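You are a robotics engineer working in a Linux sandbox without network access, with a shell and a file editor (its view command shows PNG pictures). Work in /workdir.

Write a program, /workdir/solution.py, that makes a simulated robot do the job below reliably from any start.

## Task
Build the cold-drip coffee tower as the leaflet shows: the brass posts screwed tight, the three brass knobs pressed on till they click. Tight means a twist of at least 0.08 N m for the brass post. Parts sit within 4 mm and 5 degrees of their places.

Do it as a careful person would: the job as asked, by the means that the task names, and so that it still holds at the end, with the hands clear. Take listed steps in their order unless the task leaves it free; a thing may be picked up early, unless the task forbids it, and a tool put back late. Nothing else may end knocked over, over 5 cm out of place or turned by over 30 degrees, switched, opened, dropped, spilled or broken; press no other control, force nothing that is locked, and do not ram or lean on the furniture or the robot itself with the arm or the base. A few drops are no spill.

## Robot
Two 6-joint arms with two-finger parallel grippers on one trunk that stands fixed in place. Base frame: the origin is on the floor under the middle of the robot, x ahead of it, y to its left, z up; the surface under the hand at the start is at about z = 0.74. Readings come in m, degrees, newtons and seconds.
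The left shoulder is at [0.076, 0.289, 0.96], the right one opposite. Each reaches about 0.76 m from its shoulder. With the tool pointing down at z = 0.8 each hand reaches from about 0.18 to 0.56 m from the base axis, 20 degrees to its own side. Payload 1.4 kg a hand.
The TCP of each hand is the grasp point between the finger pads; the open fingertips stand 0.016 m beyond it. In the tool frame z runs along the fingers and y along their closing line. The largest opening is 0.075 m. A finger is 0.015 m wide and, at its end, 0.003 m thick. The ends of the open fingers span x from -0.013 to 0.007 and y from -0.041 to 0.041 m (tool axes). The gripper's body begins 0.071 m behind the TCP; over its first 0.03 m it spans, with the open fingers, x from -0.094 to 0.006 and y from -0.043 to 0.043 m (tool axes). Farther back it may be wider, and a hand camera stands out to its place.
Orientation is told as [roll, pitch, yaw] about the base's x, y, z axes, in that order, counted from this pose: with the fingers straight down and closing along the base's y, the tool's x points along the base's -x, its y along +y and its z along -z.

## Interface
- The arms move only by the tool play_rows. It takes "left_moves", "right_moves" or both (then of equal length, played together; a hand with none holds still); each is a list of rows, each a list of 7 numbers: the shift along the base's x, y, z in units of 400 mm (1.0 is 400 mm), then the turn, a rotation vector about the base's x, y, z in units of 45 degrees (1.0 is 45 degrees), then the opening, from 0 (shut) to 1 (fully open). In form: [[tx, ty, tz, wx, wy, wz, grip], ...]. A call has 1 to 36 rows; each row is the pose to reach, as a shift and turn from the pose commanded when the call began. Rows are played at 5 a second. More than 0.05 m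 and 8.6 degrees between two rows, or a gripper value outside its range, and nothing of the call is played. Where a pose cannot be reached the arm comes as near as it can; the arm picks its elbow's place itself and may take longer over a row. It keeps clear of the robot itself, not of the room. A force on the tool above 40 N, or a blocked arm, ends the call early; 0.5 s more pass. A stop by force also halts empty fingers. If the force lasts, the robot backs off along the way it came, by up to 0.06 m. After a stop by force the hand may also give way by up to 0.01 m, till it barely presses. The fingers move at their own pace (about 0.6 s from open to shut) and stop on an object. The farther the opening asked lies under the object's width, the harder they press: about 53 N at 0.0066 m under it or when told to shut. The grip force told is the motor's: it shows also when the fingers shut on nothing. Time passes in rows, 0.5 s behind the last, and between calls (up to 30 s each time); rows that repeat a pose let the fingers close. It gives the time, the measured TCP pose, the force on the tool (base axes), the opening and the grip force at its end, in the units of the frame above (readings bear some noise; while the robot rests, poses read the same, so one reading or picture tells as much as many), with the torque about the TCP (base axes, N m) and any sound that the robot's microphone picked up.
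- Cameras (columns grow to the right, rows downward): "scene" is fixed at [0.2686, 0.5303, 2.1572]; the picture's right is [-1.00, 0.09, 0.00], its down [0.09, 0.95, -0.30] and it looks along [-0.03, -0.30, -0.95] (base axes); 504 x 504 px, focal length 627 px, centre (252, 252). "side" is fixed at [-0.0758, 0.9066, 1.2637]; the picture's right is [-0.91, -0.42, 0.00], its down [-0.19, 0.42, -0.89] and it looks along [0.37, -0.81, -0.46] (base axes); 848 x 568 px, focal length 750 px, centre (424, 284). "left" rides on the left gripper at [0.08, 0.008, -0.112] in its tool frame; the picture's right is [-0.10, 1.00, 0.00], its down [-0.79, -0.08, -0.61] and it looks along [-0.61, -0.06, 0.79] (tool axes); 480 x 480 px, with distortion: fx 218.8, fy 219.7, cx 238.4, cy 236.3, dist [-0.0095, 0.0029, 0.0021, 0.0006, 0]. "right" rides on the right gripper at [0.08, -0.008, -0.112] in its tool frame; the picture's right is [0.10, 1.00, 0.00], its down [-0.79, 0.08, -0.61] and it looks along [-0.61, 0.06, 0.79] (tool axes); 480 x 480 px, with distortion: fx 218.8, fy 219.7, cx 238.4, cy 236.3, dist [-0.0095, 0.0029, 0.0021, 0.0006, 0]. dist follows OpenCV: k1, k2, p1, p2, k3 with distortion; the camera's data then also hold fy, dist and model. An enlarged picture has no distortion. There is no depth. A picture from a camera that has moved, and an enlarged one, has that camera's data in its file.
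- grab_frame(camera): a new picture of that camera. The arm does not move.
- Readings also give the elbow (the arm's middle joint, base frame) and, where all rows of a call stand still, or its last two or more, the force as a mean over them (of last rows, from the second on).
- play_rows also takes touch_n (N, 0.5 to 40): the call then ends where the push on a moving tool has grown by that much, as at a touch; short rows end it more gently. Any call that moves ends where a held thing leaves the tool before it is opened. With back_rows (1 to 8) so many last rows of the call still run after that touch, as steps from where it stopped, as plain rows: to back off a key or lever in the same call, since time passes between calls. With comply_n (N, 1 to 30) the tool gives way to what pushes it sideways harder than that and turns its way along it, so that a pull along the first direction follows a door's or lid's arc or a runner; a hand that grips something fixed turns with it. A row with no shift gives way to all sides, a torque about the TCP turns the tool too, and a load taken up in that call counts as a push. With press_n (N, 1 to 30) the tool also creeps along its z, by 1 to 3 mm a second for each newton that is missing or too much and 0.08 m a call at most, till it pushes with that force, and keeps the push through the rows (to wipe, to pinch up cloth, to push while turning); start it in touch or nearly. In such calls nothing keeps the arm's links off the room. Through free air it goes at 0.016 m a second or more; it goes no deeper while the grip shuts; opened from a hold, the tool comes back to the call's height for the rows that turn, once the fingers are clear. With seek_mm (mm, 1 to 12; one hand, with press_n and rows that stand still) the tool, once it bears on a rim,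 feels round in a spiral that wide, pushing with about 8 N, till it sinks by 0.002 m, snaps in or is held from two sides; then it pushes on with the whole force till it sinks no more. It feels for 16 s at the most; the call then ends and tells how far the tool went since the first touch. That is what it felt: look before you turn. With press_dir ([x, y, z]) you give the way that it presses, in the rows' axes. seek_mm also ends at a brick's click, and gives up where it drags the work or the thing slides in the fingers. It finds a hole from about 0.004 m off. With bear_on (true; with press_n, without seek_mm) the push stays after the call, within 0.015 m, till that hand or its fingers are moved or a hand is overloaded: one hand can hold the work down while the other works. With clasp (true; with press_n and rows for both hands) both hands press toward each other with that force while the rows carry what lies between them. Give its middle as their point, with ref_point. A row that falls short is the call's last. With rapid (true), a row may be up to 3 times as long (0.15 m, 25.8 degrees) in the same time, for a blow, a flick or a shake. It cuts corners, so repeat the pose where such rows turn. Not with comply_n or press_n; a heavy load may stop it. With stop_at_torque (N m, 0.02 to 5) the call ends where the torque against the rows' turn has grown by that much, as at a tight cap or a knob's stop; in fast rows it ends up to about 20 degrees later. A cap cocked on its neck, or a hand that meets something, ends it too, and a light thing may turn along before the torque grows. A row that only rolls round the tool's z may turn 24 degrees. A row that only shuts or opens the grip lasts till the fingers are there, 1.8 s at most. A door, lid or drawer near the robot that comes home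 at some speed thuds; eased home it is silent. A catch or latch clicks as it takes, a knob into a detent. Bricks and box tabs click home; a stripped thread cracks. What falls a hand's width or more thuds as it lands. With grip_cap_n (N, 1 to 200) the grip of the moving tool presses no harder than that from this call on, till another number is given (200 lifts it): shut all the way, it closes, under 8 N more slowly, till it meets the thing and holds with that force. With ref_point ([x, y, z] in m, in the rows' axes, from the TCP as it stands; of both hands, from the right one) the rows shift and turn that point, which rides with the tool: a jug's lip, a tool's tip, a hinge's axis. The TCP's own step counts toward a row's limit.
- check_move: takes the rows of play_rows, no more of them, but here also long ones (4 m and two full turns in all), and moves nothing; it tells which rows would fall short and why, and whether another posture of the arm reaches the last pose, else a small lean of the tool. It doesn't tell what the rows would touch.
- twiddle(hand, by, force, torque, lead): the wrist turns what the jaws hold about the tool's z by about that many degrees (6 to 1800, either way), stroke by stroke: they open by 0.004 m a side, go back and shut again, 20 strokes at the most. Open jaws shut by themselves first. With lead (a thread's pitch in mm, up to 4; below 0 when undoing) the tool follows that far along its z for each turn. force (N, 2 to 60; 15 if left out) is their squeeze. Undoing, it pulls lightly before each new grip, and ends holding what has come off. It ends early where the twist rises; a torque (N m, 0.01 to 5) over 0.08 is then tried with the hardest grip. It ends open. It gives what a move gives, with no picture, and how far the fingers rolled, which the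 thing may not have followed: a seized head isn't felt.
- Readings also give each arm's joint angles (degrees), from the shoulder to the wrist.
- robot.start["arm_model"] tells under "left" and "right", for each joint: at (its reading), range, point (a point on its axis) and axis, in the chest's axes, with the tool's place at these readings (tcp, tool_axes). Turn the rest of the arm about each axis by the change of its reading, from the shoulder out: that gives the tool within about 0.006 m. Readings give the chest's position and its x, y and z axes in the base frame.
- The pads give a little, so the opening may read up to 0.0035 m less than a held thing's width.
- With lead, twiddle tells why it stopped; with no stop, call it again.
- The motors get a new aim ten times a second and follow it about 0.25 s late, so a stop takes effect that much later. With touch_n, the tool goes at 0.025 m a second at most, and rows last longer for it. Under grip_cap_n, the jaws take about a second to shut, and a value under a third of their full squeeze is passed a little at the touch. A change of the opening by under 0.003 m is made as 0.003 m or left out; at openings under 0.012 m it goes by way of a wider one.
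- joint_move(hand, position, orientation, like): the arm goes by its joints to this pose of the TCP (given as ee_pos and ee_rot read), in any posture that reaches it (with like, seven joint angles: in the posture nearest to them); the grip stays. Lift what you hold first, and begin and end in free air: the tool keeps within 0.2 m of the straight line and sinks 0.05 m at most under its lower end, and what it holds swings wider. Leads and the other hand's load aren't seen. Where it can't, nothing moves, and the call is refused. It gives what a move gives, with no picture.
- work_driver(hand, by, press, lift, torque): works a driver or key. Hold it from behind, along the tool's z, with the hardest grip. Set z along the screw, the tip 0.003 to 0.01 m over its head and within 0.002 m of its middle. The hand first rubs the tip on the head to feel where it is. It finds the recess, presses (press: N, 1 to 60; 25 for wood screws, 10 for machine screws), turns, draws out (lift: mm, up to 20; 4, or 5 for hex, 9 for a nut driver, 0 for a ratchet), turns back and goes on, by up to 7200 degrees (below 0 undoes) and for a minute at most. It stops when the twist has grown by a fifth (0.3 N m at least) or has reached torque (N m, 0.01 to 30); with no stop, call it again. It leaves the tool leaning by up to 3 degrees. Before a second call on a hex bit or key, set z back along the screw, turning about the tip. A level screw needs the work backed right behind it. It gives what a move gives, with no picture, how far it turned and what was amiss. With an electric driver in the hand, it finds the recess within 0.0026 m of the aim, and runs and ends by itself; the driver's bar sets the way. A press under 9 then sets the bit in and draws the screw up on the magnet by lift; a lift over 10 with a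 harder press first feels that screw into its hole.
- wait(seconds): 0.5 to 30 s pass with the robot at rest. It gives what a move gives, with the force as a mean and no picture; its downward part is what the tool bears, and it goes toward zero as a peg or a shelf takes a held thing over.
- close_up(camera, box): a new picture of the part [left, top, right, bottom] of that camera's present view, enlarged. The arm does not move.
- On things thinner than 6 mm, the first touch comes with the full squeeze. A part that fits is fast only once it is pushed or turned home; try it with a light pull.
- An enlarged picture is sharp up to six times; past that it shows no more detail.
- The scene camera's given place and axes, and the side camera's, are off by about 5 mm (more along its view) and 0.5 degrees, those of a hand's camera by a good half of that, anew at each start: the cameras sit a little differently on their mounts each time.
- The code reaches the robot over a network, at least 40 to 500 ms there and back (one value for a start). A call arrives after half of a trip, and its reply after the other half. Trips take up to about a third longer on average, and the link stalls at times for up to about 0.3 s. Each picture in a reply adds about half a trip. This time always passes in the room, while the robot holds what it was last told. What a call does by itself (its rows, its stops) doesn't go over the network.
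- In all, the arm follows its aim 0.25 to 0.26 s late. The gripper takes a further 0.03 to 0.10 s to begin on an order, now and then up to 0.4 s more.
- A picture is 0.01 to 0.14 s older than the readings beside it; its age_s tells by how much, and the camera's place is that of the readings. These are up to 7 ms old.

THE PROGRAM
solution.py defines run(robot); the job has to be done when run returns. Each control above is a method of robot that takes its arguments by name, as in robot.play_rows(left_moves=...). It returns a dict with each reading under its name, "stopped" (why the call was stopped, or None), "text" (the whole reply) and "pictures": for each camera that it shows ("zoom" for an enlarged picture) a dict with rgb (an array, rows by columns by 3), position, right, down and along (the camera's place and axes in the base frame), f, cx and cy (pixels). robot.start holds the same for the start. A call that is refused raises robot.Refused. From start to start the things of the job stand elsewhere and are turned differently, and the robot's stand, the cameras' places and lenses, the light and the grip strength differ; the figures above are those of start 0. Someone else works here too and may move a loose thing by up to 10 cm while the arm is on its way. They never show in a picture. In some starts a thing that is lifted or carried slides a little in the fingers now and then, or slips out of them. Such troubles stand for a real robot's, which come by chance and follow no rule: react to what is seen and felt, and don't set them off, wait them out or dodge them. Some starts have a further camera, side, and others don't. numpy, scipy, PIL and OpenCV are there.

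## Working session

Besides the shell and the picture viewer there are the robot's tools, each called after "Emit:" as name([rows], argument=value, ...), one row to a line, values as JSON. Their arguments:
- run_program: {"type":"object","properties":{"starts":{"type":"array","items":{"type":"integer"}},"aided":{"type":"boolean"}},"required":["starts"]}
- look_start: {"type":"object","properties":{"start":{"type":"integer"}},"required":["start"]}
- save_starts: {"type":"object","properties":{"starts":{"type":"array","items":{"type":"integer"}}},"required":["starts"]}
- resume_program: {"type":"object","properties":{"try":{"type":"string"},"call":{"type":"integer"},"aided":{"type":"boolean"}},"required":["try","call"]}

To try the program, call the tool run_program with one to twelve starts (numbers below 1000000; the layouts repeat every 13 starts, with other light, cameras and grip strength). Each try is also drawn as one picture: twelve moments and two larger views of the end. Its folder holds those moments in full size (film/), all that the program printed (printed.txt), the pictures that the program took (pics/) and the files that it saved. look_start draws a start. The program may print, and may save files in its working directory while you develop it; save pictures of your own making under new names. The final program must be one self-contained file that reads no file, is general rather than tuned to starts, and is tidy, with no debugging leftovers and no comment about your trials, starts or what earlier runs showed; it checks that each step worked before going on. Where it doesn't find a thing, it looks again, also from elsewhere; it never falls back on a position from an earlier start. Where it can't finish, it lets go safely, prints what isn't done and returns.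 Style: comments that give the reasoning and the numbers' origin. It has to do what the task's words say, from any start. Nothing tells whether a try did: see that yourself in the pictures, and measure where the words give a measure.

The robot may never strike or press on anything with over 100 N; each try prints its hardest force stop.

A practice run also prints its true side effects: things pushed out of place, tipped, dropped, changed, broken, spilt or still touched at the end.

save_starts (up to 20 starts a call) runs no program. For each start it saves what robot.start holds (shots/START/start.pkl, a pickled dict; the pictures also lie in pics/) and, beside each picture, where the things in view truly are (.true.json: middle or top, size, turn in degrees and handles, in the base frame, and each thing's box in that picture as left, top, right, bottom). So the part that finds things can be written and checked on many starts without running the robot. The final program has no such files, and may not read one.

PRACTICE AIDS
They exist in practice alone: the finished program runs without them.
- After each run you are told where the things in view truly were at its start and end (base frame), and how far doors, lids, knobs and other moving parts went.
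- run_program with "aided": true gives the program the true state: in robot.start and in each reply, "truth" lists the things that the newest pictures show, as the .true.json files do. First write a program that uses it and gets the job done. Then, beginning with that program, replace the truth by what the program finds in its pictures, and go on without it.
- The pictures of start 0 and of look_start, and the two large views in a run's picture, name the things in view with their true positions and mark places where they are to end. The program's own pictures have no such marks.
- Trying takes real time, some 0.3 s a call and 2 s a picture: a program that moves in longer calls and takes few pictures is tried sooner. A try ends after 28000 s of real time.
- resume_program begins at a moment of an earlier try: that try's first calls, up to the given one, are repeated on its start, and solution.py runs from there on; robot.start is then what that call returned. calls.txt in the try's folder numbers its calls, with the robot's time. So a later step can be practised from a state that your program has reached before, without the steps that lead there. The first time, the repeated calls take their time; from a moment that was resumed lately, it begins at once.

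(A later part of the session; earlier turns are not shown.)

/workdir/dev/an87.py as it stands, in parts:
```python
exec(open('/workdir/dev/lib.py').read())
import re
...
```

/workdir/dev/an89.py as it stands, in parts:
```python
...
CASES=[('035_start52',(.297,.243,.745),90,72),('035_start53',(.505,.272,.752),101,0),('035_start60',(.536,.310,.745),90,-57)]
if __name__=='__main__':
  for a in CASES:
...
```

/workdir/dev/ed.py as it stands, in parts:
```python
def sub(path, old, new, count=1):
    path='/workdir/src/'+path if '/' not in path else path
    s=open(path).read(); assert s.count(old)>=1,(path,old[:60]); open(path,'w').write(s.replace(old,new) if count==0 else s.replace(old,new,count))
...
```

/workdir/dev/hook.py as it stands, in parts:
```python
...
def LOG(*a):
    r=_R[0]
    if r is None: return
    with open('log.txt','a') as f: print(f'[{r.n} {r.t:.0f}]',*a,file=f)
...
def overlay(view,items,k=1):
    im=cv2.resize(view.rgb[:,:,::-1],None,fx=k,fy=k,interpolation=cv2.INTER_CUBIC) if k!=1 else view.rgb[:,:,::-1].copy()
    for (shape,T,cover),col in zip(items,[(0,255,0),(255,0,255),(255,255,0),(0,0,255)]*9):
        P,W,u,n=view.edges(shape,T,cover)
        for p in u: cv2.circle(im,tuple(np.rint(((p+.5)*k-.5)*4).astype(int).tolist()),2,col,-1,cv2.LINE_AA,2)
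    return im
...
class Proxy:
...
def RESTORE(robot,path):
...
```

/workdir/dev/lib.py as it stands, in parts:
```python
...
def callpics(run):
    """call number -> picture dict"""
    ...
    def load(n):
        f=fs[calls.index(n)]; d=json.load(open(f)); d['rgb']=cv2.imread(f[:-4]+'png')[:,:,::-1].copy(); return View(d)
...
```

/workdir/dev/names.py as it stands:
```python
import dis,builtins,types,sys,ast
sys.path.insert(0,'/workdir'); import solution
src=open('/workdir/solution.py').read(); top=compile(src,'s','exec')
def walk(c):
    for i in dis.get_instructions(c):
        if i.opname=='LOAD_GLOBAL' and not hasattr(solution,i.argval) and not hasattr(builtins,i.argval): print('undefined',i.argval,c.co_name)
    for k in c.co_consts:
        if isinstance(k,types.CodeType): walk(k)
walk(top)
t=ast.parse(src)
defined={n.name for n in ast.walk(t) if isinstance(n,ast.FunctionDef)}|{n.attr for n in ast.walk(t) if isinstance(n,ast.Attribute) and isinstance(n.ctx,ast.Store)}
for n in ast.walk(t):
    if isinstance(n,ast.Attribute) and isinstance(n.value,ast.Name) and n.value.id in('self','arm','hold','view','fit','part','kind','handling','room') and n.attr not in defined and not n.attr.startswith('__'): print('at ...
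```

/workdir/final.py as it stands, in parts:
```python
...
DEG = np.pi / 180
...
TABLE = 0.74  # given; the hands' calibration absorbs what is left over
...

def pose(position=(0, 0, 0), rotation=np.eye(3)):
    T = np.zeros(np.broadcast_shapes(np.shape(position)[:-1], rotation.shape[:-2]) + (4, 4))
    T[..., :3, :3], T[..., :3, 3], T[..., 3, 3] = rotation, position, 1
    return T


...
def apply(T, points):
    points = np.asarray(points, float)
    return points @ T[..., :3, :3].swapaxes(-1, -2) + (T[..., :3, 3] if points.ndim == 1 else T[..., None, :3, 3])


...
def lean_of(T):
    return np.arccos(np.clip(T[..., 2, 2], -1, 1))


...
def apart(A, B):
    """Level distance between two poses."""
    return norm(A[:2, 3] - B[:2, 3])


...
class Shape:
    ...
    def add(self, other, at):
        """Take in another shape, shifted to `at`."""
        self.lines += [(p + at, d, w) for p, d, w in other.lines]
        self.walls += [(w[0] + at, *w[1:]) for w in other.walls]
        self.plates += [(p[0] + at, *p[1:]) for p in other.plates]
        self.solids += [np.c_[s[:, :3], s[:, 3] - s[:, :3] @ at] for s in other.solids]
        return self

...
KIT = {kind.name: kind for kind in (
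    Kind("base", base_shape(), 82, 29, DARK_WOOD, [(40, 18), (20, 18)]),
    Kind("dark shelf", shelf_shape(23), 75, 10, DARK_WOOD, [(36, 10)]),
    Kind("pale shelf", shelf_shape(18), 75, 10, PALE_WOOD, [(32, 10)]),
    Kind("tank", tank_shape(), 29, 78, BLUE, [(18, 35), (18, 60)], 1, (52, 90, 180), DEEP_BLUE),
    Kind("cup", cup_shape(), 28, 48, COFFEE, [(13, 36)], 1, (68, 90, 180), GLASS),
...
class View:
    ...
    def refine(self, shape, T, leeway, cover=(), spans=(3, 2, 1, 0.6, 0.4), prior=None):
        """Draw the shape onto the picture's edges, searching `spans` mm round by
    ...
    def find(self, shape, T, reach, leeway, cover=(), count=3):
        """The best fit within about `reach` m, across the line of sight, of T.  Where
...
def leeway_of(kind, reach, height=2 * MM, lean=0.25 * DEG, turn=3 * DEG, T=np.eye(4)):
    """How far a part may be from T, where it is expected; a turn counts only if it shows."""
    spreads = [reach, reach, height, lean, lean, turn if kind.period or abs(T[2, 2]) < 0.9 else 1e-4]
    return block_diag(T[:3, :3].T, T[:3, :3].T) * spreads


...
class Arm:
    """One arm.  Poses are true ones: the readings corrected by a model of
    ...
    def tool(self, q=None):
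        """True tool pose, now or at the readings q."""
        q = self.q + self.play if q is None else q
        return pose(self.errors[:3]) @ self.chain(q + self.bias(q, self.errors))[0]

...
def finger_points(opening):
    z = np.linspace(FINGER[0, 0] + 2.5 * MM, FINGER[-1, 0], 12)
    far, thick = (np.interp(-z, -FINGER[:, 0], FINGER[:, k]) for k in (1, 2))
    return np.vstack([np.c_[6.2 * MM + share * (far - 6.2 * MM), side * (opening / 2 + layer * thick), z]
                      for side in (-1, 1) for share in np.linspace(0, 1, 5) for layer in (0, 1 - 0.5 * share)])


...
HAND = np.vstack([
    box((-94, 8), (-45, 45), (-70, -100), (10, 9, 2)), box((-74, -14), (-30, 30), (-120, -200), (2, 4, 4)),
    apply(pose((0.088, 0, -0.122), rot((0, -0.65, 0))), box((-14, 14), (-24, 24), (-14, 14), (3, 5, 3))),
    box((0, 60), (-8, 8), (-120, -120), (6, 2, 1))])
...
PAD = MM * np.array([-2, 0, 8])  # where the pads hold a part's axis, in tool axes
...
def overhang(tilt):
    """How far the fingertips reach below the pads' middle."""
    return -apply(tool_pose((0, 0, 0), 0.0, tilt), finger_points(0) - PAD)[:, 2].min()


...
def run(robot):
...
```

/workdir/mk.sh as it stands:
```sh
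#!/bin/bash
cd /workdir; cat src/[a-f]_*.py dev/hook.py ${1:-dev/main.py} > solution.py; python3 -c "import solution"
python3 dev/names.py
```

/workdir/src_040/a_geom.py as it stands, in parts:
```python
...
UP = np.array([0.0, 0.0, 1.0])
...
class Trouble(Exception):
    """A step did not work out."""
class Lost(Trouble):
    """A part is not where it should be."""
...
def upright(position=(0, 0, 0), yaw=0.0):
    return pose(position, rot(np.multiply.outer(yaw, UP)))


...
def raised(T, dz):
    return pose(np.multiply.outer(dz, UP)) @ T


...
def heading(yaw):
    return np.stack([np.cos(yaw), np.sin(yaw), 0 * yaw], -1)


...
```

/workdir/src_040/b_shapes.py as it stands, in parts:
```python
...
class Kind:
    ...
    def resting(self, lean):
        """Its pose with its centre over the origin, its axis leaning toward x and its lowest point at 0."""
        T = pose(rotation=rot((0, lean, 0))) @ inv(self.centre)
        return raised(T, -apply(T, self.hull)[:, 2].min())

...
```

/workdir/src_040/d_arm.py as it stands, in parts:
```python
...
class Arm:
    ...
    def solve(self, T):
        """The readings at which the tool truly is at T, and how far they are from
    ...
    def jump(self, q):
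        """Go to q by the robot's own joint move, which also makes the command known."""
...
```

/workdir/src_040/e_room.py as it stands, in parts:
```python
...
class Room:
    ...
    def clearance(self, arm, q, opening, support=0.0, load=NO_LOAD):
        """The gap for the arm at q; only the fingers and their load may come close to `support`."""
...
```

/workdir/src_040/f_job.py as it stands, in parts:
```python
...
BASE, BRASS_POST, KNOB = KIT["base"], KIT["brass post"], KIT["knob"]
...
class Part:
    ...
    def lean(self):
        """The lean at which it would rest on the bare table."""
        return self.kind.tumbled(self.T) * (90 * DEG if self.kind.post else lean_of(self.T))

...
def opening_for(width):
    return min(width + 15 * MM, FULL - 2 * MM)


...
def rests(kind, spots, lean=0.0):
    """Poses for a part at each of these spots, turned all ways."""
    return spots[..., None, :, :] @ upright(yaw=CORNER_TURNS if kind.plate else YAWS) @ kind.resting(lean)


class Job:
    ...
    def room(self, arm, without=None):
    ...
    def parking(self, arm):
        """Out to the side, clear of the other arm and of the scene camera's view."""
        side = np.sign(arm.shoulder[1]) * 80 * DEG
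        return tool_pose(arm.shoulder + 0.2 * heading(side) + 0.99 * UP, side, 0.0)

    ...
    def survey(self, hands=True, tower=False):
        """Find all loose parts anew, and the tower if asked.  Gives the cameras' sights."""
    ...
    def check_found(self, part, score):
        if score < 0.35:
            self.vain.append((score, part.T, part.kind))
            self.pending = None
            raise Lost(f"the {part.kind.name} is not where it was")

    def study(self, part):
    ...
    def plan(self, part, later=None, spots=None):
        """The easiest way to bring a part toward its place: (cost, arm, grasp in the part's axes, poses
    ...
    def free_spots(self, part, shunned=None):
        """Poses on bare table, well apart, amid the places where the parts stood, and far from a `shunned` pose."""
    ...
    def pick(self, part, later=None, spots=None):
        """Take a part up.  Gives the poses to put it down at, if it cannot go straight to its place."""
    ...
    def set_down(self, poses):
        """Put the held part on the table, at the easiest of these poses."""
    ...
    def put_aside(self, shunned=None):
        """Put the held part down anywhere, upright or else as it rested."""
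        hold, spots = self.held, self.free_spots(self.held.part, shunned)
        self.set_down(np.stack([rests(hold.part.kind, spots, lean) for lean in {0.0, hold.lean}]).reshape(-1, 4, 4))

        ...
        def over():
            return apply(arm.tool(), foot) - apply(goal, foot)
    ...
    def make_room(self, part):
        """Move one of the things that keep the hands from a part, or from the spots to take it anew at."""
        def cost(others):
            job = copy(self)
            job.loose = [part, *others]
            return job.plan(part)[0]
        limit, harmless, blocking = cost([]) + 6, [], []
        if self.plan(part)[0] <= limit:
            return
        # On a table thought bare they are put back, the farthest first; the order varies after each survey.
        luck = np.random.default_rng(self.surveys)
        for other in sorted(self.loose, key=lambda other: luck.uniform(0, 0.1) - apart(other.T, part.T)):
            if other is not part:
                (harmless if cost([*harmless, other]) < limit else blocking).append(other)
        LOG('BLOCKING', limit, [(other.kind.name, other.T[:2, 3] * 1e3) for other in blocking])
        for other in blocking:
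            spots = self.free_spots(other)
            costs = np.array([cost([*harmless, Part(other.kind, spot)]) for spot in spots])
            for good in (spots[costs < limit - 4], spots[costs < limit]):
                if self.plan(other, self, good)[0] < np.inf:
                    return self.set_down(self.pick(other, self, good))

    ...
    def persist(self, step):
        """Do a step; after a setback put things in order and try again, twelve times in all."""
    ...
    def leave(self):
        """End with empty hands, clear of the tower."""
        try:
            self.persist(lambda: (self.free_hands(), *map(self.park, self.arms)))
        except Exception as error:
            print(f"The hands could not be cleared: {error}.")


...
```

View /workdir/pics/b.png

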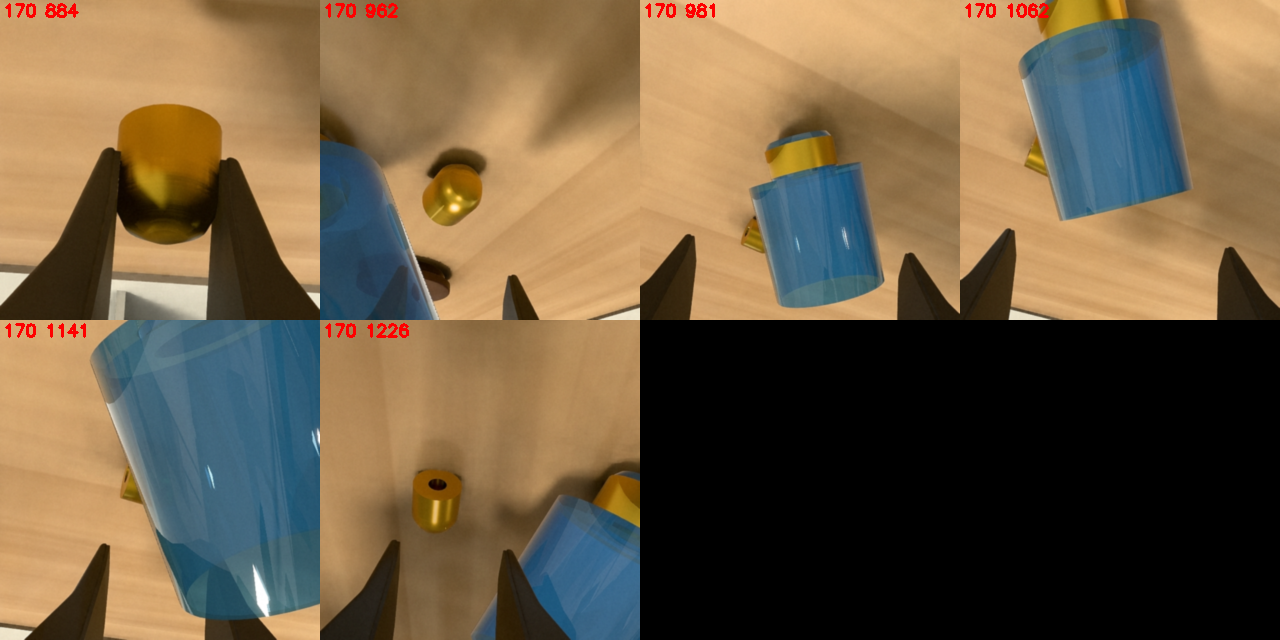

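View /workdir/pics/a.png

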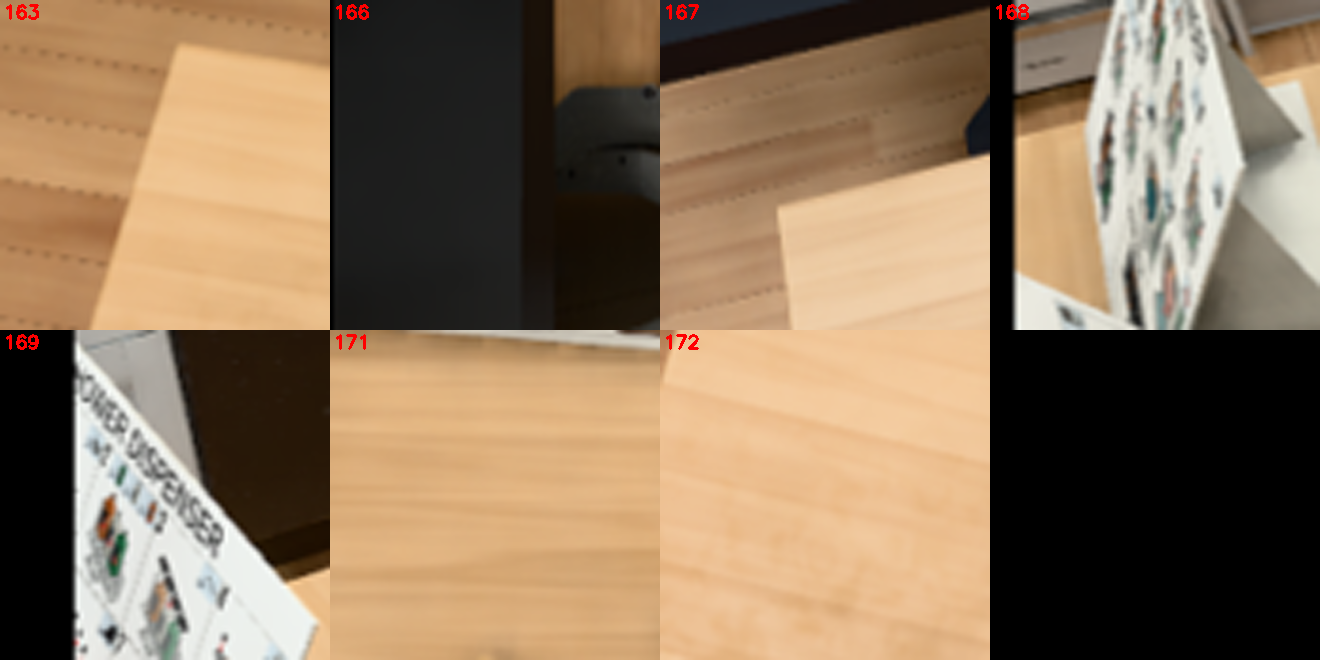

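```bash
cd /workdir; ./mk.sh >/dev/null; cp solution.py /tmp/dev_solution.py; sed -n 1,12p dev/lib.py | cut -c1-200; cat > dev/an92.py <<'E'
exec(open('/workdir/dev/lib.py').read())
import json
def ends(run,c,size=330):
    im=cv2.imread(sorted(_g.glob(f'runs/{run}/film/*.png'))[-1]); d=json.load(open(sorted(_g.glob(f'runs/{run}/pics/*_scene.json'))[0]))
    p=np.array([*c,.95])-d['position']; u=np.array([p@np.array(d['right']),p@np.array(d['down'])])/(p@np.array(d['along']))*d['f']+(d['cx'],d['cy'])
    u=u*400/504+(120,0)
    im=cv2.resize(cv2.getRectSubPix(im,(80,80),tuple(map(float,u))),(size,size),interpolation=cv2.INTER_CUBIC); cv2.putText(im,run[9:],(3,18),0,.6,(0,0,255),2); return im
if __name__=='__main__':
    ims=[ends(f'{sys.argv[1]}_start{s}',c) for s,c in eval(sys.argv[2])]
    ims+=[0*ims[0]]*(-len(ims)%4); cv2.imwrite('pics/a.png',np.vstack([np.hstack(ims[k:k+4]) for k in range(0,len(ims),4)]))
E
python3 dev/an92.py 040 "((163,(.377,-.145)),(166,(.488,.107)),(167,(.432,.152)),(168,(.435,-.079)),(169,(.319,-.099)),(171,(.446,-.044)),(172,(.478,.06)))"
cat > dev/an93.py <<'E'
exec(open('/workdir/dev/lib.py').read())
pic=callpics('040_start170'); v=pic(962); P=v.told; v.pose=P
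start=pic(962); print('cam',P[:3,3]*1e3)
K,Tk=KIT['knob'],KIT['tank']
ray=P[:3,:3]@np.r_[(np.array([455-320,178])*v.rgb.shape[0]/320-v.centre)/v.focal,1]; at=P[:3,3]+ray*(TABLE-P[2,3])/ray[2]
f=v.find(K.shape,inv(P)@pose(at),.02,leeway_of(K,.02,.02,4*DEG),[],count=6); kn=P@f.T; print('knob',f.score,kn[:3,3]*1e3,lean_of(kn)/DEG)
best=None
for dx in np.arange(-.08,.0,.01):
  for dy in np.arange(-.06,.061,.01):
    g=v.refine(Tk.shape,f.T@pose(kn[:3,:3].T@np.array([dx,dy,0])),leeway_of(Tk,.006,.001,.2*DEG),[])
    if best is None or g.score>best.score: best=g
tk=P@best.T; print('tank',best.score,tk[:3,3]*1e3,'centre dist',apart(tk,kn)*1e3)
cv2.imwrite('pics/b.png',overlay(v,[(K.shape,f.T,[]),(Tk.shape,best.T,[])]))
import json
d=pickle.load(open('runs/039_start155/first.pkl','rb'))
class p: start=d
arm=Arm(p,'right'); tool=P@inv(arm.told_mount); print('tool',tool[:3,3]*1e3,'tilt',np.arcsin(-tool[2,0])/DEG,'pad over knob',(apply(tool,PAD)-kn[:3,3])*1e3)
goal=pose(kn[:3,3]+(0,0,.0045+overhang(np.arcsin(-tool[2,0])))-apply(tool,PAD))@tool
for name,pts in (('fingers',finger_points(.033)),('body',HAND[:180]),('camera',HAND[212:])):
    w=apply(goal,pts)-tk[:3,3]; r=np.hypot(*w.T[:2])-.029; z=w[:,2]-.078
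    dist=np.where((r>0)&(z>0),np.hypot(r,z),np.maximum(r,z)); k=dist.argmin(); print(name,'gap %.1f'%(dist[k]*1e3),pts[k]*1e3)
E
python3 dev/an93.py; cp final.py solution.py
```

```text
import glob as _g
for _f in sorted(_g.glob('/workdir/src/[a-z]_*.py'))+['/workdir/dev/hook.py']: exec(compile(open(_f).read(),_f,'exec'))
NAMES={'tower base':'base','glass carafe':'carafe','grounds cup':'cup','drip screen':'screen','blue water tank':'tank','tank lid':'lid','brass knob':'knob'}
def tpose(t):
    n=NAMES.get(t['name'],t['name']); T=upright((*t['centre'][:2],t['foot_top_z'][0]),(t['yaw']+90)*DEG)
    if n=='base' or 'shelf' in n: T=T@pose((-.015,0,0))
    return n,T
def mkview(rgb,focal,centre):
    return View(dict(rgb=rgb,f=focal[0],fy=focal[1],cx=centre[0]+.5,cy=centre[1]+.5,right=[1,0,0],down=[0,1,0],along=[0,0,1],position=[0,0,0]))
def fit_dims(make,par,items,rounds=4,spans=(1.2,.8,.5),free=None):
    """items: [view,T,leeway,prior]; par in mm"""
    names=free or list(par)
cam [481.8  -9.1 831.8]
knob 0.3939698806847389 [ 535.27 -146.85  737.24] 1.3500011032736925
tank 0.20371224110716452 [ 506.9  -205.4   737.21] centre dist 65.06688028759329
tool [ 533.87 -131.74  797.58] tilt 39.76734518058905 pad over knob [ 0.73  8.81 55.48]
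fingers gap 17.8 [ -5.75 -17.65  16.7 ]
body gap 42.6 [-48.67 -45.   -70.  ]
camera gap 112.2 [   0.   -8. -120.]
```

View /workdir/pics/a.png

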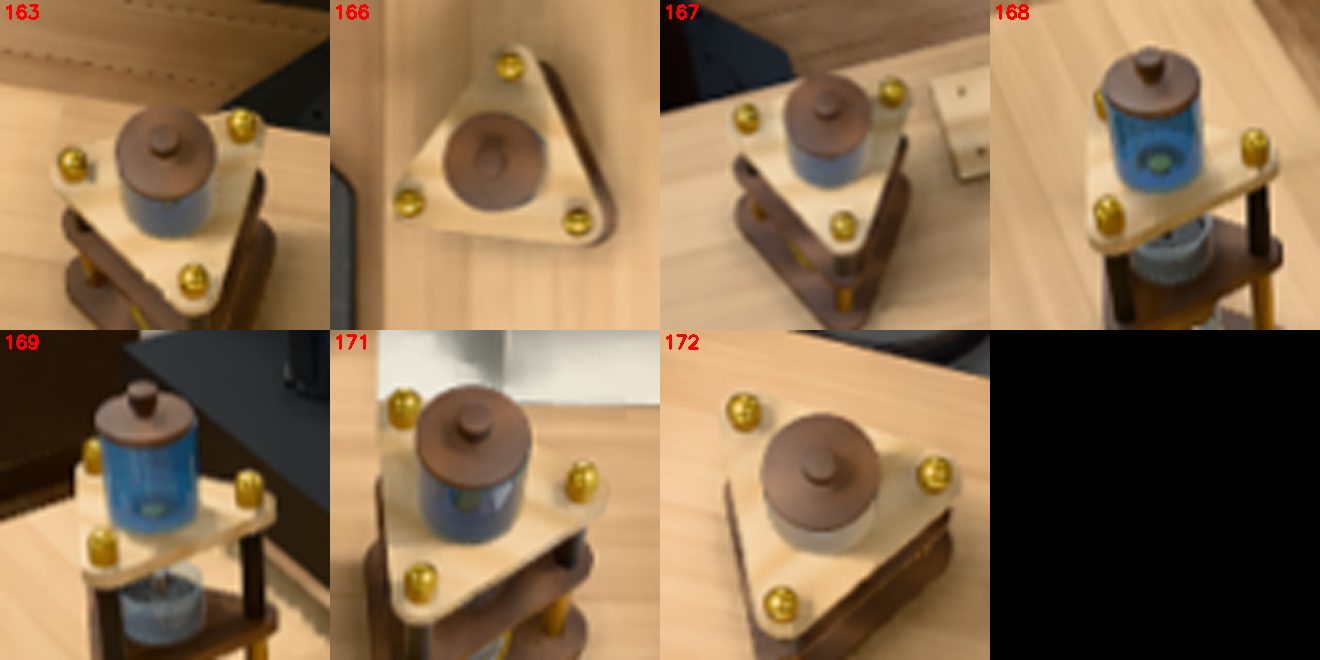

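View /workdir/pics/b.png

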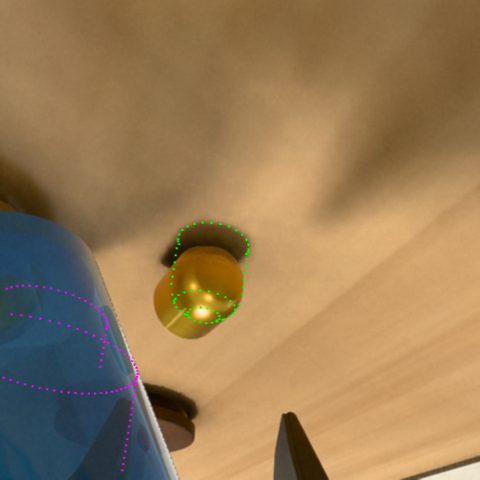

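```bash
cd /workdir; ls runs/039_start157/ck1[2-5]*; cat > dev/an94.py <<'E'
exec(open('/workdir/dev/lib.py').read())
job=RESTORE(None,_g.glob('runs/039_start157/ck14_*.pkl')[0]); print([(p.kind.name,(p.T[:2,3]*1e3).round()) for p in job.loose],job.shift*1e3)
knob=[p for p in job.loose if p.kind is KNOB][0]; tank=[p for p in job.loose if p.kind.name=='tank'][0]
tank.T=upright((.478,-.152,TABLE))
for d in (.044,.05,.056,.062,.07,.08):
  for yaw in (113,140):
    knob.T=upright((.478+d,-.145,TABLE),yaw*DEG)@KNOB.resting(90*DEG)
    c,arm,g,poses=job.plan(knob); bare=copy(job); bare.loose=[knob]
    gap=np.nan if c==np.inf else job.room(arm,knob).clearance(arm,arm.solve(knob.T@g)[0],opening_for(.018),TABLE+.003)
    print(d,yaw,'cost %.1f bare %.1f gap %.0f'%(c,bare.plan(knob)[0],gap*1e3),arm and arm.side,'' if g is None else 'tilt %.0f'%(np.arcsin(-(knob.T@g)[2,0])/DEG),flush=True)
E
python3 dev/an94.py; grep -h "PICK" runs/039_start1*/log.txt | awk '{for(i=1;i<=NF;i++) if($i=="cost") print $(i+1)}' | sort -n | awk '{a[NR]=$1} END{print NR, a[int(NR*.5)], a[int(NR*.9)], a[int(NR*.97)], a[NR]}'
```

```text
runs/039_start157/ck12_819.pkl
runs/039_start157/ck13_972.pkl
runs/039_start157/ck14_1014.pkl
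runs/039_start157/ck15_1054.pkl
[('tank', array([ 475., -158.])), ('knob', array([501., -88.])), ('lid', array([ 548., -265.]))] [-3.55 -2.41 -0.  ]
0.044 113 cost inf bare 2.1 gap nan None 
0.044 140 cost inf bare 1.5 gap nan None 
0.05 113 cost inf bare 2.1 gap nan None 
0.05 140 cost inf bare 1.5 gap nan None 
0.056 113 cost inf bare 2.0 gap nan None 
0.056 140 cost 8.7 bare 1.5 gap 4 right tilt 5
0.062 113 cost 8.6 bare 2.0 gap 4 right tilt 45
0.062 140 cost 6.8 bare 1.4 gap 4 right tilt 5
0.07 113 cost 7.0 bare 2.2 gap 2 right tilt 50
0.07 140 cost 6.4 bare 1.4 gap 4 right tilt 10
0.08 113 cost 6.6 bare 2.5 gap 2 right tilt 35
0.08 140 cost 5.5 bare 1.4 gap 7 right tilt 15
214 0.39 1.34 3.22 6.72
```

```bash
cd /workdir; cp final.py final_040.py; python3 - <<'E'
exec(open('dev/ed.py').read())
sub('f_job.py','''            self.vain.append((score, part.T, part.kind))
            self.pending = None
''','''            self.vain.append((score, part.T, part.kind))
            self.fallen.add(part.kind)
            self.pending = None
''')
sub('f_job.py','''        limit, harmless, blocking = cost([]) + 6, [], []
''','''        # A cost of 6 is a gap of about 2 mm, one of 2 a gap of 4 mm or so.  A short part that has
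        # tumbled is placed less exactly than that, and the fingers would tip its neighbour over.
        bare, harmless, blocking = cost([]), [], []
        limit = bare + (2 if part.lean() and not part.kind.post else 6)
''')
sub('f_job.py','spots[costs < limit - 4]','spots[costs < bare + 1.5]')
E
cat dev/m_drop.py | cut -c1-220; cat dev/main.py dev/resume.txt; cat mk.sh
```

```text
def truth_of(job,kind):
    r=job.robot.r.close_up(camera='scene',box=[0,0,504,504]); job.robot.n+=1
    names={'carafe':'glass carafe','cup':'grounds cup','screen':'drip screen','tank':'blue water tank','lid':'tank lid','knob':'brass knob'}
    for t in r.get('truth') or []:
        if t['name']==names.get(kind.name,kind.name): LOG('  TRUTH',{k:v for k,v in t.items() if k not in('box','handles','name')})
def run(robot):
    n=int(os.getcwd().split('start')[1]); rng=np.random.default_rng(n)
    names=['carafe','brass post','knob','cup','black post','tank','screen','lid']; names=[names[(n*3+k)%8] for k in range(5)]
    try:
        job=Job(Proxy(robot))
        for arm in job.arms: arm.jump(arm.solve(job.parking(arm))[0])
        job.persist(job.get_ready); res=[]
        for i,name in enumerate(names):
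            kind=KIT[name]; CHECKPOINT(job,f'd{i}')
            def drop():
                parts=[p for p in job.loose if p.kind is kind and not tumbled(p.T)]
                if not parts: raise Lost('none')
                part=min(parts,key=lambda p:job.plan(p)[0]); job.pick(part); arm=job.held.arm; job.sight_held()
                spots=job.free_spots(part); T=arm.tool(); d=norm(spots[:,:2,3]-(part.T[:2,3]+job.base[:2,3])/2,axis=1)
                for s in spots[np.argsort(d+rng.random(len(d))*.08)]:
                    G=turned(T,T[:3,3],arm.bearing(s[:3,3])-arm.bearing(T[:3,3])); G=pose(s[:3,3]+rng.uniform(.06,.16)*UP-(G@job.held.H)[:3,3])@G
                    if arm.solve(G)[1]>3*DEG: break
                job.travel(arm,G); way=heading(rng.random()*6.28)*.012
                Q=arm.solve(pose(np.outer(np.arange(1,6),way))@G)[0]; rows=arm.rows(Q); k=list(rows)[0]
                for r in rows[k][1:]: r[6]=min((job.held.width+4*MM)/FULL,1)
                arm.take(job.robot.play_rows(**rows)); arm.jump(arm.q); arm.grip(0); LOG('DROPPED',name,(G@job.held.H)[:3,3]*1e3)
            try: job.persist(drop)
            except Trouble as e: res.append(name+':nodrop'); job.leave(); continue
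            state=[0]
            def right():
                if not state[0]: state[0]=1; raise Lost('dropped')
                truth_of(job,kind); CHECKPOINT(job,f'd{i}s{job.surveys-1}')
                parts=[p for p in job.loose if p.kind is kind]
                if len(parts)<kind.count: raise Lost('not all seen')
                part=max(parts,key=lambda p:(tumbled(p.T),-p.T[2,3],-min(apart(p.T,q) for q in [pose((9,9,9))]+[o for o in others])*-1))
                state.append('%.0f'%(lean_of(part.T)/DEG))
                for _ in range(5):
                    poses=job.pick(part)
                    if poses is None:
                        job.sight_held(); job.set_down(rests(kind,job.free_spots(part)).reshape(-1,4,4)); return
                    job.set_down(poses); state.append('%.0f'%(lean_of(part.T)/DEG))
                raise Trouble('loop')
            others=[p.T for p in job.loose if p.kind is kind and p is not job.held.part]
            trouble=doubt=None
            for k in range(5):
                try:
                    if trouble: job.free_hands(trouble)
                    if doubt: job.fallen={kind}; job.survey()
                    doubt=None; right(); res.append(f'{name}:ok{k-1}:'+'>'.join(state[1:])); break
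                except Trouble as e:
                    LOG('!! SETBACK',repr(e)); trouble=e; doubt=isinstance(e,Lost)
            else: res.append(f'{name}:FAIL:'+'>'.join(state[1:])); job.leave()
            LOG('RESULT',res[-1]); job.vain=[]
        print(res); job.leave()
    except Exception as e:
        LOG(traceback.format_exc()); print('CRASH',repr(e)[:200])


def run(robot):
    ck=[l for l in open('/workdir/dev/resume.txt').read().split() if 'start'+os.getcwd().split('start')[1]+'/' in l][0] if robot.start['time']>1 else None
    try:
        job=RESTORE(robot,ck) if ck else Job(Proxy(robot))
        try: (job.build if ck else job.work)()
        except Trouble as e: LOG(traceback.format_exc()); print('FAILED at',len(job.built),repr(e)[:200])
        else: print('DONE',job.robot.t,'setbacks',open('log.txt').read().count('SETBACK'))
        job.leave()
    except Exception as e:
        LOG(traceback.format_exc()); print('CRASH',repr(e)[:200])
/workdir/runs/035_start52/cks3_456.pkl
/workdir/runs/035_start53/cks2_406.pkl
/workdir/runs/035_start55/cks3_448.pkl
/workdir/runs/035_start60/cks2_398.pkl
#!/bin/bash
cd /workdir; cat src/[a-f]_*.py dev/hook.py ${1:-dev/main.py} > solution.py; python3 -c "import solution"
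python3 dev/names.py
```

```bash
cd /workdir; cat > dev/m_near.py <<'E'


def run(robot):
    n=int(os.getcwd().split('start')[1]); name,topple={157:('tank',0),153:('carafe',0),150:('tank',0),151:('tank',1),154:('cup',0),159:('tank',1)}[n]
    global slant
    try:
        job=Job(Proxy(robot))
        for arm in job.arms: arm.jump(arm.solve(job.parking(arm))[0])
        job.persist(job.get_ready); usual=slant
        def lay(part,poses=None):
            global slant
            slant=lambda tilt:30*(tilt/(45*DEG)-1)**2
            try: job.pick(part)
            finally: slant=usual
            poses=rests(part.kind,job.free_spots(part)[:4],90*DEG).reshape(-1,4,4) if poses is None else poses
            job.set_down(raised(poses,.009))
        def lying():
            parts=[p for p in job.loose if p.kind is KNOB and p.lean()]
            if not parts: raise Lost('no lying knob')
            return parts[0]
        job.persist(lambda:lay(min((p for p in job.loose if p.kind is KNOB),key=lambda p:abs(p.T[0,3]-.42)+.5*abs(p.T[1,3]+.2))))
        job.fallen={KNOB}; job.survey(); knob=lying(); c=(knob.T@KNOB.centre)[:3,3]*(1,1,0)+TABLE*UP; yaw=np.arctan2(knob.T[1,2],knob.T[0,2])
        def beside():
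            other=[p for p in job.loose if p.kind.name==name][0]; spots=pose(c+(.062+.008*topple)*heading(yaw+DEG*np.array([70,90,110,-70,-90,-110])))
            if topple: return lay(other,rests(other.kind,spots,90*DEG).reshape(-1,4,4))
            job.pick(other); job.set_down(rests(other.kind,spots).reshape(-1,4,4))
        job.persist(beside); job.leave(); LOG('STAGED'); print('staged')
        if not topple: job.survey()
        else: [a.barred.clear() for a in job.arms]
        job.due=lambda:KNOB
        def right():
            part=lying(); job.make_room(part)
            for _ in range(5):
                poses=job.pick(part)
                if poses is None: return job.put_aside()
                job.set_down(poses)
            raise Trouble('loop')
        job.persist(right); print('knob upright and retaken'); job.leave()
    except Exception as e:
        LOG(traceback.format_exc()); print('CRASH',repr(e)[:200])
E
./mk.sh dev/m_near.py
```

```text
attr? fit any 1141
```

Emit:
run_program(starts=[157,153,150,151,154,159], aided=true)

```text
start 157: the program ran to its end; ended at 613 s after 490 calls; force stops 0; side effects: tower knob2 is still touched; picture: runs/041_start157/film.png
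truly, at the start (base frame, m): tower base middle [0.403, 0.066, 0.754], turned 22.0 degrees; black post middle [0.394, 0.329, 0.799], turned -96.0 degrees; black post middle [0.389, 0.277, 0.799], turned -96.0 degrees; black post middle [0.384, 0.225, 0.799], turned -96.0 degrees; dark shelf middle [0.614, 0.216, 0.745], turned -69.0 degrees; pale shelf middle [0.636, 0.39, 0.745], turned -84.0 degrees; glass carafe middle [0.646, -0.049, 0.774], turned 85.0 degrees; grounds cup middle [0.553, -0.002, 0.764], turned -71.0 degrees; drip screen middle [0.486, -0.355, 0.75], turned 105.0 degrees; blue water tank middle [0.478, -0.152, 0.779], turned -49.0 degrees; tank lid middle [0.551, -0.264, 0.755], turned 121.0 degrees; brass post middle [0.45, 0.323, 0.81], turned -96.0 degrees; brass knob middle [0.658, -0.201, 0.75], turned 4.0 degrees; brass post middle [0.445, 0.272, 0.81], turned -96.0 degrees; brass knob middle [0.577, -0.073, 0.75], turned 61.0 degrees; brass post middle [0.44, 0.22, 0.81], turned -96.0 degrees
truly, at the end (base frame, m): tower base middle [0.403, 0.066, 0.754], turned 22.0 degrees; black post middle [0.394, 0.329, 0.799], turned -96.0 degrees; black post middle [0.389, 0.277, 0.799], turned -96.0 degrees; black post middle [0.384, 0.225, 0.799], turned -96.0 degrees; dark shelf middle [0.614, 0.216, 0.745], turned -69.0 degrees; pale shelf middle [0.636, 0.39, 0.745], turned -84.0 degrees; glass carafe middle [0.646, -0.049, 0.774], turned 85.0 degrees; grounds cup middle [0.553, -0.002, 0.764], turned -71.0 degrees; drip screen middle [0.486, -0.355, 0.75], turned 105.0 degrees; blue water tank middle [0.478, -0.152, 0.779], turned -49.0 degrees; tank lid middle [0.551, -0.264, 0.755], turned 121.0 degrees; brass post middle [0.45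, 0.323, 0.81], turned -96.0 degrees; brass knob middle [0.658, -0.201, 0.75], turned 4.0 degrees; brass post middle [0.445, 0.272, 0.81], turned -96.0 degrees; brass knob middle [0.577, -0.073, 0.75], turned 61.0 degrees; brass post middle [0.44, 0.22, 0.81], turned -96.0 degrees
Setback: the knob is not where it was.
Setback: there is no room to put the knob down.
Setback: there is no room to put the knob down.
Setback: there is no room to put the knob down.
Setback: there is no room to put the knob down.
Setback: there is no room to put the knob down.
Setback: there is no room to put the knob down.
Setback: there is no room to put the knob down.
Setback: there is no room to put the knob down.
Setback: there is no room to put the knob down.
Setback: there is no room to put the knob down.
Setback: there is no room to put the knob down.
CRASH Trouble('there is no room to put the knob down')

start 153: the program ran to its end; ended at 824 s after 596 calls; force stops 0; side effects: tower carafe is still touched; picture: runs/041_start153/film.png
truly, at the start (base frame, m): tower base middle [0.489, 0.122, 0.754], turned -5.0 degrees; black post middle [0.446, 0.414, 0.799], turned -95.0 degrees; black post middle [0.441, 0.362, 0.799], turned -95.0 degrees; black post middle [0.436, 0.311, 0.799], turned -95.0 degrees; dark shelf middle [0.673, 0.218, 0.745], turned -153.0 degrees; pale shelf middle [0.659, 0.444, 0.745], turned 66.0 degrees; glass carafe middle [0.657, -0.07, 0.774], turned -90.0 degrees; grounds cup middle [0.613, 0.07, 0.764], turned 175.0 degrees; drip screen middle [0.463, -0.091, 0.75], turned 166.0 degrees; blue water tank middle [0.464, -0.283, 0.779], turned -40.0 degrees; tank lid middle [0.562, -0.137, 0.755], turned 156.0 degrees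; brass post middle [0.502, 0.409, 0.81], turned -95.0 degrees; brass knob middle [0.554, -0.244, 0.75], turned 20.0 degrees; brass post middle [0.497, 0.357, 0.81], turned -95.0 degrees; brass knob middle [0.468, -0.2, 0.75], turned -42.0 degrees; brass post middle [0.492, 0.305, 0.81], turned -95.0 degrees
truly, at the end (base frame, m): tower base middle [0.489, 0.122, 0.754], turned -5.0 degrees; black post middle [0.446, 0.414, 0.799], turned -95.0 degrees; black post middle [0.441, 0.362, 0.799], turned -95.0 degrees; black post middle [0.436, 0.311, 0.799], turned -95.0 degrees; dark shelf middle [0.673, 0.218, 0.745], turned -153.0 degrees; pale shelf middle [0.659, 0.444, 0.745], turned 66.0 degrees; glass carafe middle [0.515, -0.024, 0.823], turned -59.0 degrees; grounds cup middle [0.613, 0.07, 0.764], turned 175.0 degrees; drip screen middle [0.463, -0.091, 0.75], turned 166.0 degrees; blue water tank middle [0.464, -0.283, 0.779], turned -40.0 degrees; tank lid middle [0.562, -0.137, 0.755], turned 156.0 degrees; brass post middle [0.502, 0.409, 0.81], turned -95.0 degrees; brass knob middle [0.554, -0.244, 0.75], turned 20.0 degrees; brass post middle [0.497, 0.357, 0.81], turned -95.0 degrees; brass knob middle [0.592, 0.339, 0.749], turned -32.0 degrees; brass post middle [0.492, 0.305, 0.81], turned -95.0 degrees
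Setback: there is no room to put the carafe down.
Setback: there is no room to put the carafe down.
Setback: there is no room to put the carafe down.
Setback: there is no room to put the carafe down.
Setback: there is no room to put the carafe down.
Setback: there is no room to put the carafe down.
Setback: there is no room to put the carafe down.
Setback: there is no room to put the carafe down.
Setback: there is no room to put the carafe down.
Setback: there is no room to put the carafe down.
Setback: the left hand has lost what it held.
Setback: there is no room to put the carafe down.
CRASH Trouble('there is no room to put the carafe down')

start 150: the program ran to its end; ended at 553 s after 389 calls; force stops 0; side effects: none; picture: runs/041_start150/film.png
truly, at the start (base frame, m): tower base middle [0.378, -0.16, 0.754], turned 173.0 degrees; black post middle [0.295, 0.149, 0.799], turned -84.0 degrees; black post middle [0.3, 0.097, 0.799], turned -84.0 degrees; black post middle [0.305, 0.046, 0.799], turned -84.0 degrees; dark shelf middle [0.491, 0.043, 0.745], turned 89.0 degrees; pale shelf middle [0.507, 0.231, 0.745], turned 23.0 degrees; glass carafe middle [0.512, -0.108, 0.774], turned 89.0 degrees; grounds cup middle [0.274, -0.444, 0.764], turned 54.0 degrees; drip screen middle [0.474, -0.387, 0.75], turned -168.0 degrees; blue water tank middle [0.561, -0.212, 0.779], turned -157.0 degrees; tank lid middle [0.546, -0.477, 0.755], turned -11.0 degrees; brass post middle [0.35, 0.155, 0.81], turned -84.0 degrees; brass knob middle [0.351, -0.359, 0.75], turned 71.0 degrees; brass post middle [0.355, 0.103, 0.81], turned -84.0 degrees; brass knob middle [0.329, -0.007, 0.75], turned 136.0 degrees; brass post middle [0.36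, 0.051, 0.81], turned -84.0 degrees
truly, at the end (base frame, m): tower base middle [0.378, -0.16, 0.754], turned 173.0 degrees; black post middle [0.295, 0.149, 0.799], turned -84.0 degrees; black post middle [0.3, 0.097, 0.799], turned -84.0 degrees; black post middle [0.305, 0.046, 0.799], turned -84.0 degrees; dark shelf middle [0.491, 0.043, 0.745], turned 89.0 degrees; pale shelf middle [0.507, 0.231, 0.745], turned 23.0 degrees; glass carafe middle [0.512, -0.108, 0.774], turned 89.0 degrees; grounds cup middle [0.274, -0.444, 0.764], turned 54.0 degrees; drip screen middle [0.474, -0.387, 0.75], turned -168.0 degrees; blue water tank middle [0.438, -0.262, 0.779], turned -169.0 degrees; tank lid middle [0.546, -0.477, 0.755], turned -11.0 degrees; brass post middle [0.35, 0.155, 0.81], turned -84.0 degrees; brass knob middle [0.423, -0.02, 0.75], turned 104.0 degrees; brass post middle [0.355, 0.103, 0.81], turned -84.0 degrees; brass knob middle [0.329, -0.007, 0.75], turned 136.0 degrees; brass post middle [0.36, 0.051, 0.81], turned -84.0 degrees
staged
knob upright and retaken

start 151: the program ran to its end; ended at 657 s after 432 calls; force stops 0; side effects: none; picture: runs/041_start151/film.png
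truly, at the start (base frame, m): tower base middle [0.481, -0.019, 0.754], turned 4.0 degrees; black post middle [0.413, 0.307, 0.799], turned -81.0 degrees; black post middle [0.421, 0.255, 0.799], turned -81.0 degrees; black post middle [0.43, 0.204, 0.799], turned -81.0 degrees; dark shelf middle [0.609, 0.153, 0.745], turned -69.0 degrees; pale shelf middle [0.617, 0.375, 0.745], turned -116.0 degrees; glass carafe middle [0.652, -0.103, 0.774], turned -76.0 degrees; grounds cup middle [0.419, -0.228, 0.764], turned 70.0 degrees; drip screen middle [0.557, -0.163, 0.75], turned 172.0 degrees; blue water tank middle [0.641, -0.33, 0.779], turned -12.0 degrees; tank lid middle [0.575, -0.238, 0.755], turned -174.0 degrees; brass post middle [0.469, 0.315, 0.81], turned -81.0 degrees; brass knob middle [0.417, 0.133, 0.75], turned 173.0 degrees; brass post middle [0.477, 0.264, 0.81], turned -81.0 degrees; brass knob middle [0.452, -0.141, 0.75], turned -157.0 degrees; brass post middle [0.485, 0.213, 0.81], turned -81.0 degrees
truly, at the end (base frame, m): tower base middle [0.481, -0.019, 0.754], turned 4.0 degrees; black post middle [0.413, 0.307, 0.799], turned -81.0 degrees; black post middle [0.421, 0.255, 0.799], turned -81.0 degrees; black post middle [0.43, 0.204, 0.799], turned -81.0 degrees; dark shelf middle [0.667, 0.091, 0.745], turned -69.0 degrees; pale shelf middle [0.617, 0.375, 0.745], turned -116.0 degrees; glass carafe middle [0.652, -0.103, 0.774], turned -76.0 degrees; grounds cup middle [0.424, -0.22, 0.764], turned 65.0 degrees; drip screen middle [0.557, -0.163, 0.75], turned 172.0 degrees; blue water tank middle [0.404, -0.144, 0.779], turned -95.0 degrees; tank lid middle [0.575, -0.238, 0.755], turned -174.0 degrees; brass post middle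 [0.469, 0.315, 0.81], turned -81.0 degrees; brass knob middle [0.417, 0.133, 0.75], turned 173.0 degrees; brass post middle [0.477, 0.264, 0.81], turned -81.0 degrees; brass knob middle [0.627, -0.327, 0.75], turned -101.0 degrees; brass post middle [0.485, 0.213, 0.81], turned -81.0 degrees
staged
Setback: the tank is not where it was.
knob upright and retaken

start 154: the program ran to its end; ended at 659 s after 468 calls; force stops 0; side effects: none; picture: runs/041_start154/film.png
truly, at the start (base frame, m): tower base middle [0.446, 0.15, 0.754], turned -95.0 degrees; black post middle [0.34, 0.398, 0.799], turned -91.0 degrees; black post middle [0.339, 0.346, 0.799], turned -91.0 degrees; black post middle [0.339, 0.294, 0.799], turned -91.0 degrees; dark shelf middle [0.564, 0.339, 0.745], turned -63.0 degrees; pale shelf middle [0.532, 0.567, 0.745], turned 27.0 degrees; glass carafe middle [0.401, 0.024, 0.774], turned -180.0 degrees; grounds cup middle [0.595, 0.01, 0.764], turned -18.0 degrees; drip screen middle [0.592, -0.086, 0.75], turned 34.0 degrees; blue water tank middle [0.544, -0.212, 0.779], turned -109.0 degrees; tank lid middle [0.431, -0.228, 0.755], turned 178.0 degrees; brass post middle [0.396, 0.397, 0.81], turned -91.0 degrees; brass knob middle [0.324, -0.033, 0.75], turned 71.0 degrees; brass post middle [0.395, 0.345, 0.81], turned -91.0 degrees; brass knob middle [0.335, 0.07, 0.75], turned -30.0 degrees; brass post middle [0.395, 0.293, 0.81], turned -91.0 degrees
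truly, at the end (base frame, m): tower base middle [0.446, 0.15, 0.754], turned -95.0 degrees; black post middle [0.34, 0.398, 0.799], turned -91.0 degrees; black post middle [0.339, 0.346, 0.799], turned -91.0 degrees; black post middle [0.339, 0.294, 0.799], turned -91.0 degrees; dark shelf middle [0.564, 0.339, 0.745], turned -63.0 degrees; pale shelf middle [0.532, 0.567, 0.745], turned 27.0 degrees; glass carafe middle [0.401, 0.024, 0.774], turned -180.0 degrees; grounds cup middle [0.376, -0.042, 0.764], turned -8.0 degrees; drip screen middle [0.592, -0.086, 0.75], turned 34.0 degrees; blue water tank middle [0.544, -0.212, 0.779], turned -109.0 degrees; tank lid middle [0.431, -0.228, 0.755], turned 178.0 degrees; brass post middle [0.396, 0.397, 0.81], turned -91.0 degrees; brass knob middle [0.576, 0.122, 0.75], turned 148.0 degrees; brass post middle [0.395, 0.345, 0.81], turned -91.0 degrees; brass knob middle [0.335, 0.07, 0.75], turned -30.0 degrees; brass post middle [0.395, 0.293, 0.81], turned -91.0 degrees
staged
Setback: no lying knob.
knob upright and retaken

start 159: the program ran to its end; ended at 524 s after 335 calls; force stops 0; side effects: none; picture: runs/041_start159/film.png
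truly, at the start (base frame, m): tower base middle [0.494, 0.058, 0.754], turned -94.0 degrees; black post middle [0.421, 0.315, 0.799], turned -100.0 degrees; black post middle [0.413, 0.263, 0.799], turned -100.0 degrees; black post middle [0.404, 0.212, 0.799], turned -100.0 degrees; dark shelf middle [0.637, 0.236, 0.745], turned -80.0 degrees; pale shelf middle [0.62, 0.447, 0.745], turned -157.0 degrees; glass carafe middle [0.627, 0.011, 0.774], turned -62.0 degrees; grounds cup middle [0.486, -0.317, 0.764], turned 130.0 degrees; drip screen middle [0.624, -0.161, 0.75], turned 112.0 degrees; blue water tank middle [0.47, -0.182, 0.779], turned 97.0 degrees; tank lid middle [0.37, -0.273, 0.755], turned -81.0 degrees; brass post middle [0.477, 0.305, 0.81], turned -100.0 degrees; brass knob middle [0.498, -0.082, 0.75], turned -56.0 degrees; brass post middle [0.468, 0.254, 0.81], turned -100.0 degrees; brass knob middle [0.355, -0.024, 0.75], turned -52.0 degrees; brass post middle [0.459, 0.203, 0.81], turned -100.0 degrees
truly, at the end (base frame, m): tower base middle [0.494, 0.058, 0.754], turned -94.0 degrees; black post middle [0.421, 0.315, 0.799], turned -100.0 degrees; black post middle [0.413, 0.263, 0.799], turned -100.0 degrees; black post middle [0.404, 0.212, 0.799], turned -100.0 degrees; dark shelf middle [0.637, 0.236, 0.745], turned -80.0 degrees; pale shelf middle [0.62, 0.447, 0.745], turned -157.0 degrees; glass carafe middle [0.627, 0.011, 0.774], turned -62.0 degrees; grounds cup middle [0.486, -0.317, 0.764], turned 130.0 degrees; drip screen middle [0.624, -0.161, 0.75], turned 112.0 degrees; blue water tank middle [0.399, -0.024, 0.772], turned -65.0 degrees; tank lid middle [0.37, -0.273, 0.755], turned -81.0 degrees; brass post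 middle [0.477, 0.305, 0.81], turned -100.0 degrees; brass knob middle [0.498, -0.082, 0.75], turned -56.0 degrees; brass post middle [0.468, 0.254, 0.81], turned -100.0 degrees; brass knob middle [0.35, -0.015, 0.75], turned -52.0 degrees; brass post middle [0.459, 0.203, 0.81], turned -100.0 degrees
staged
knob upright and retaken
```

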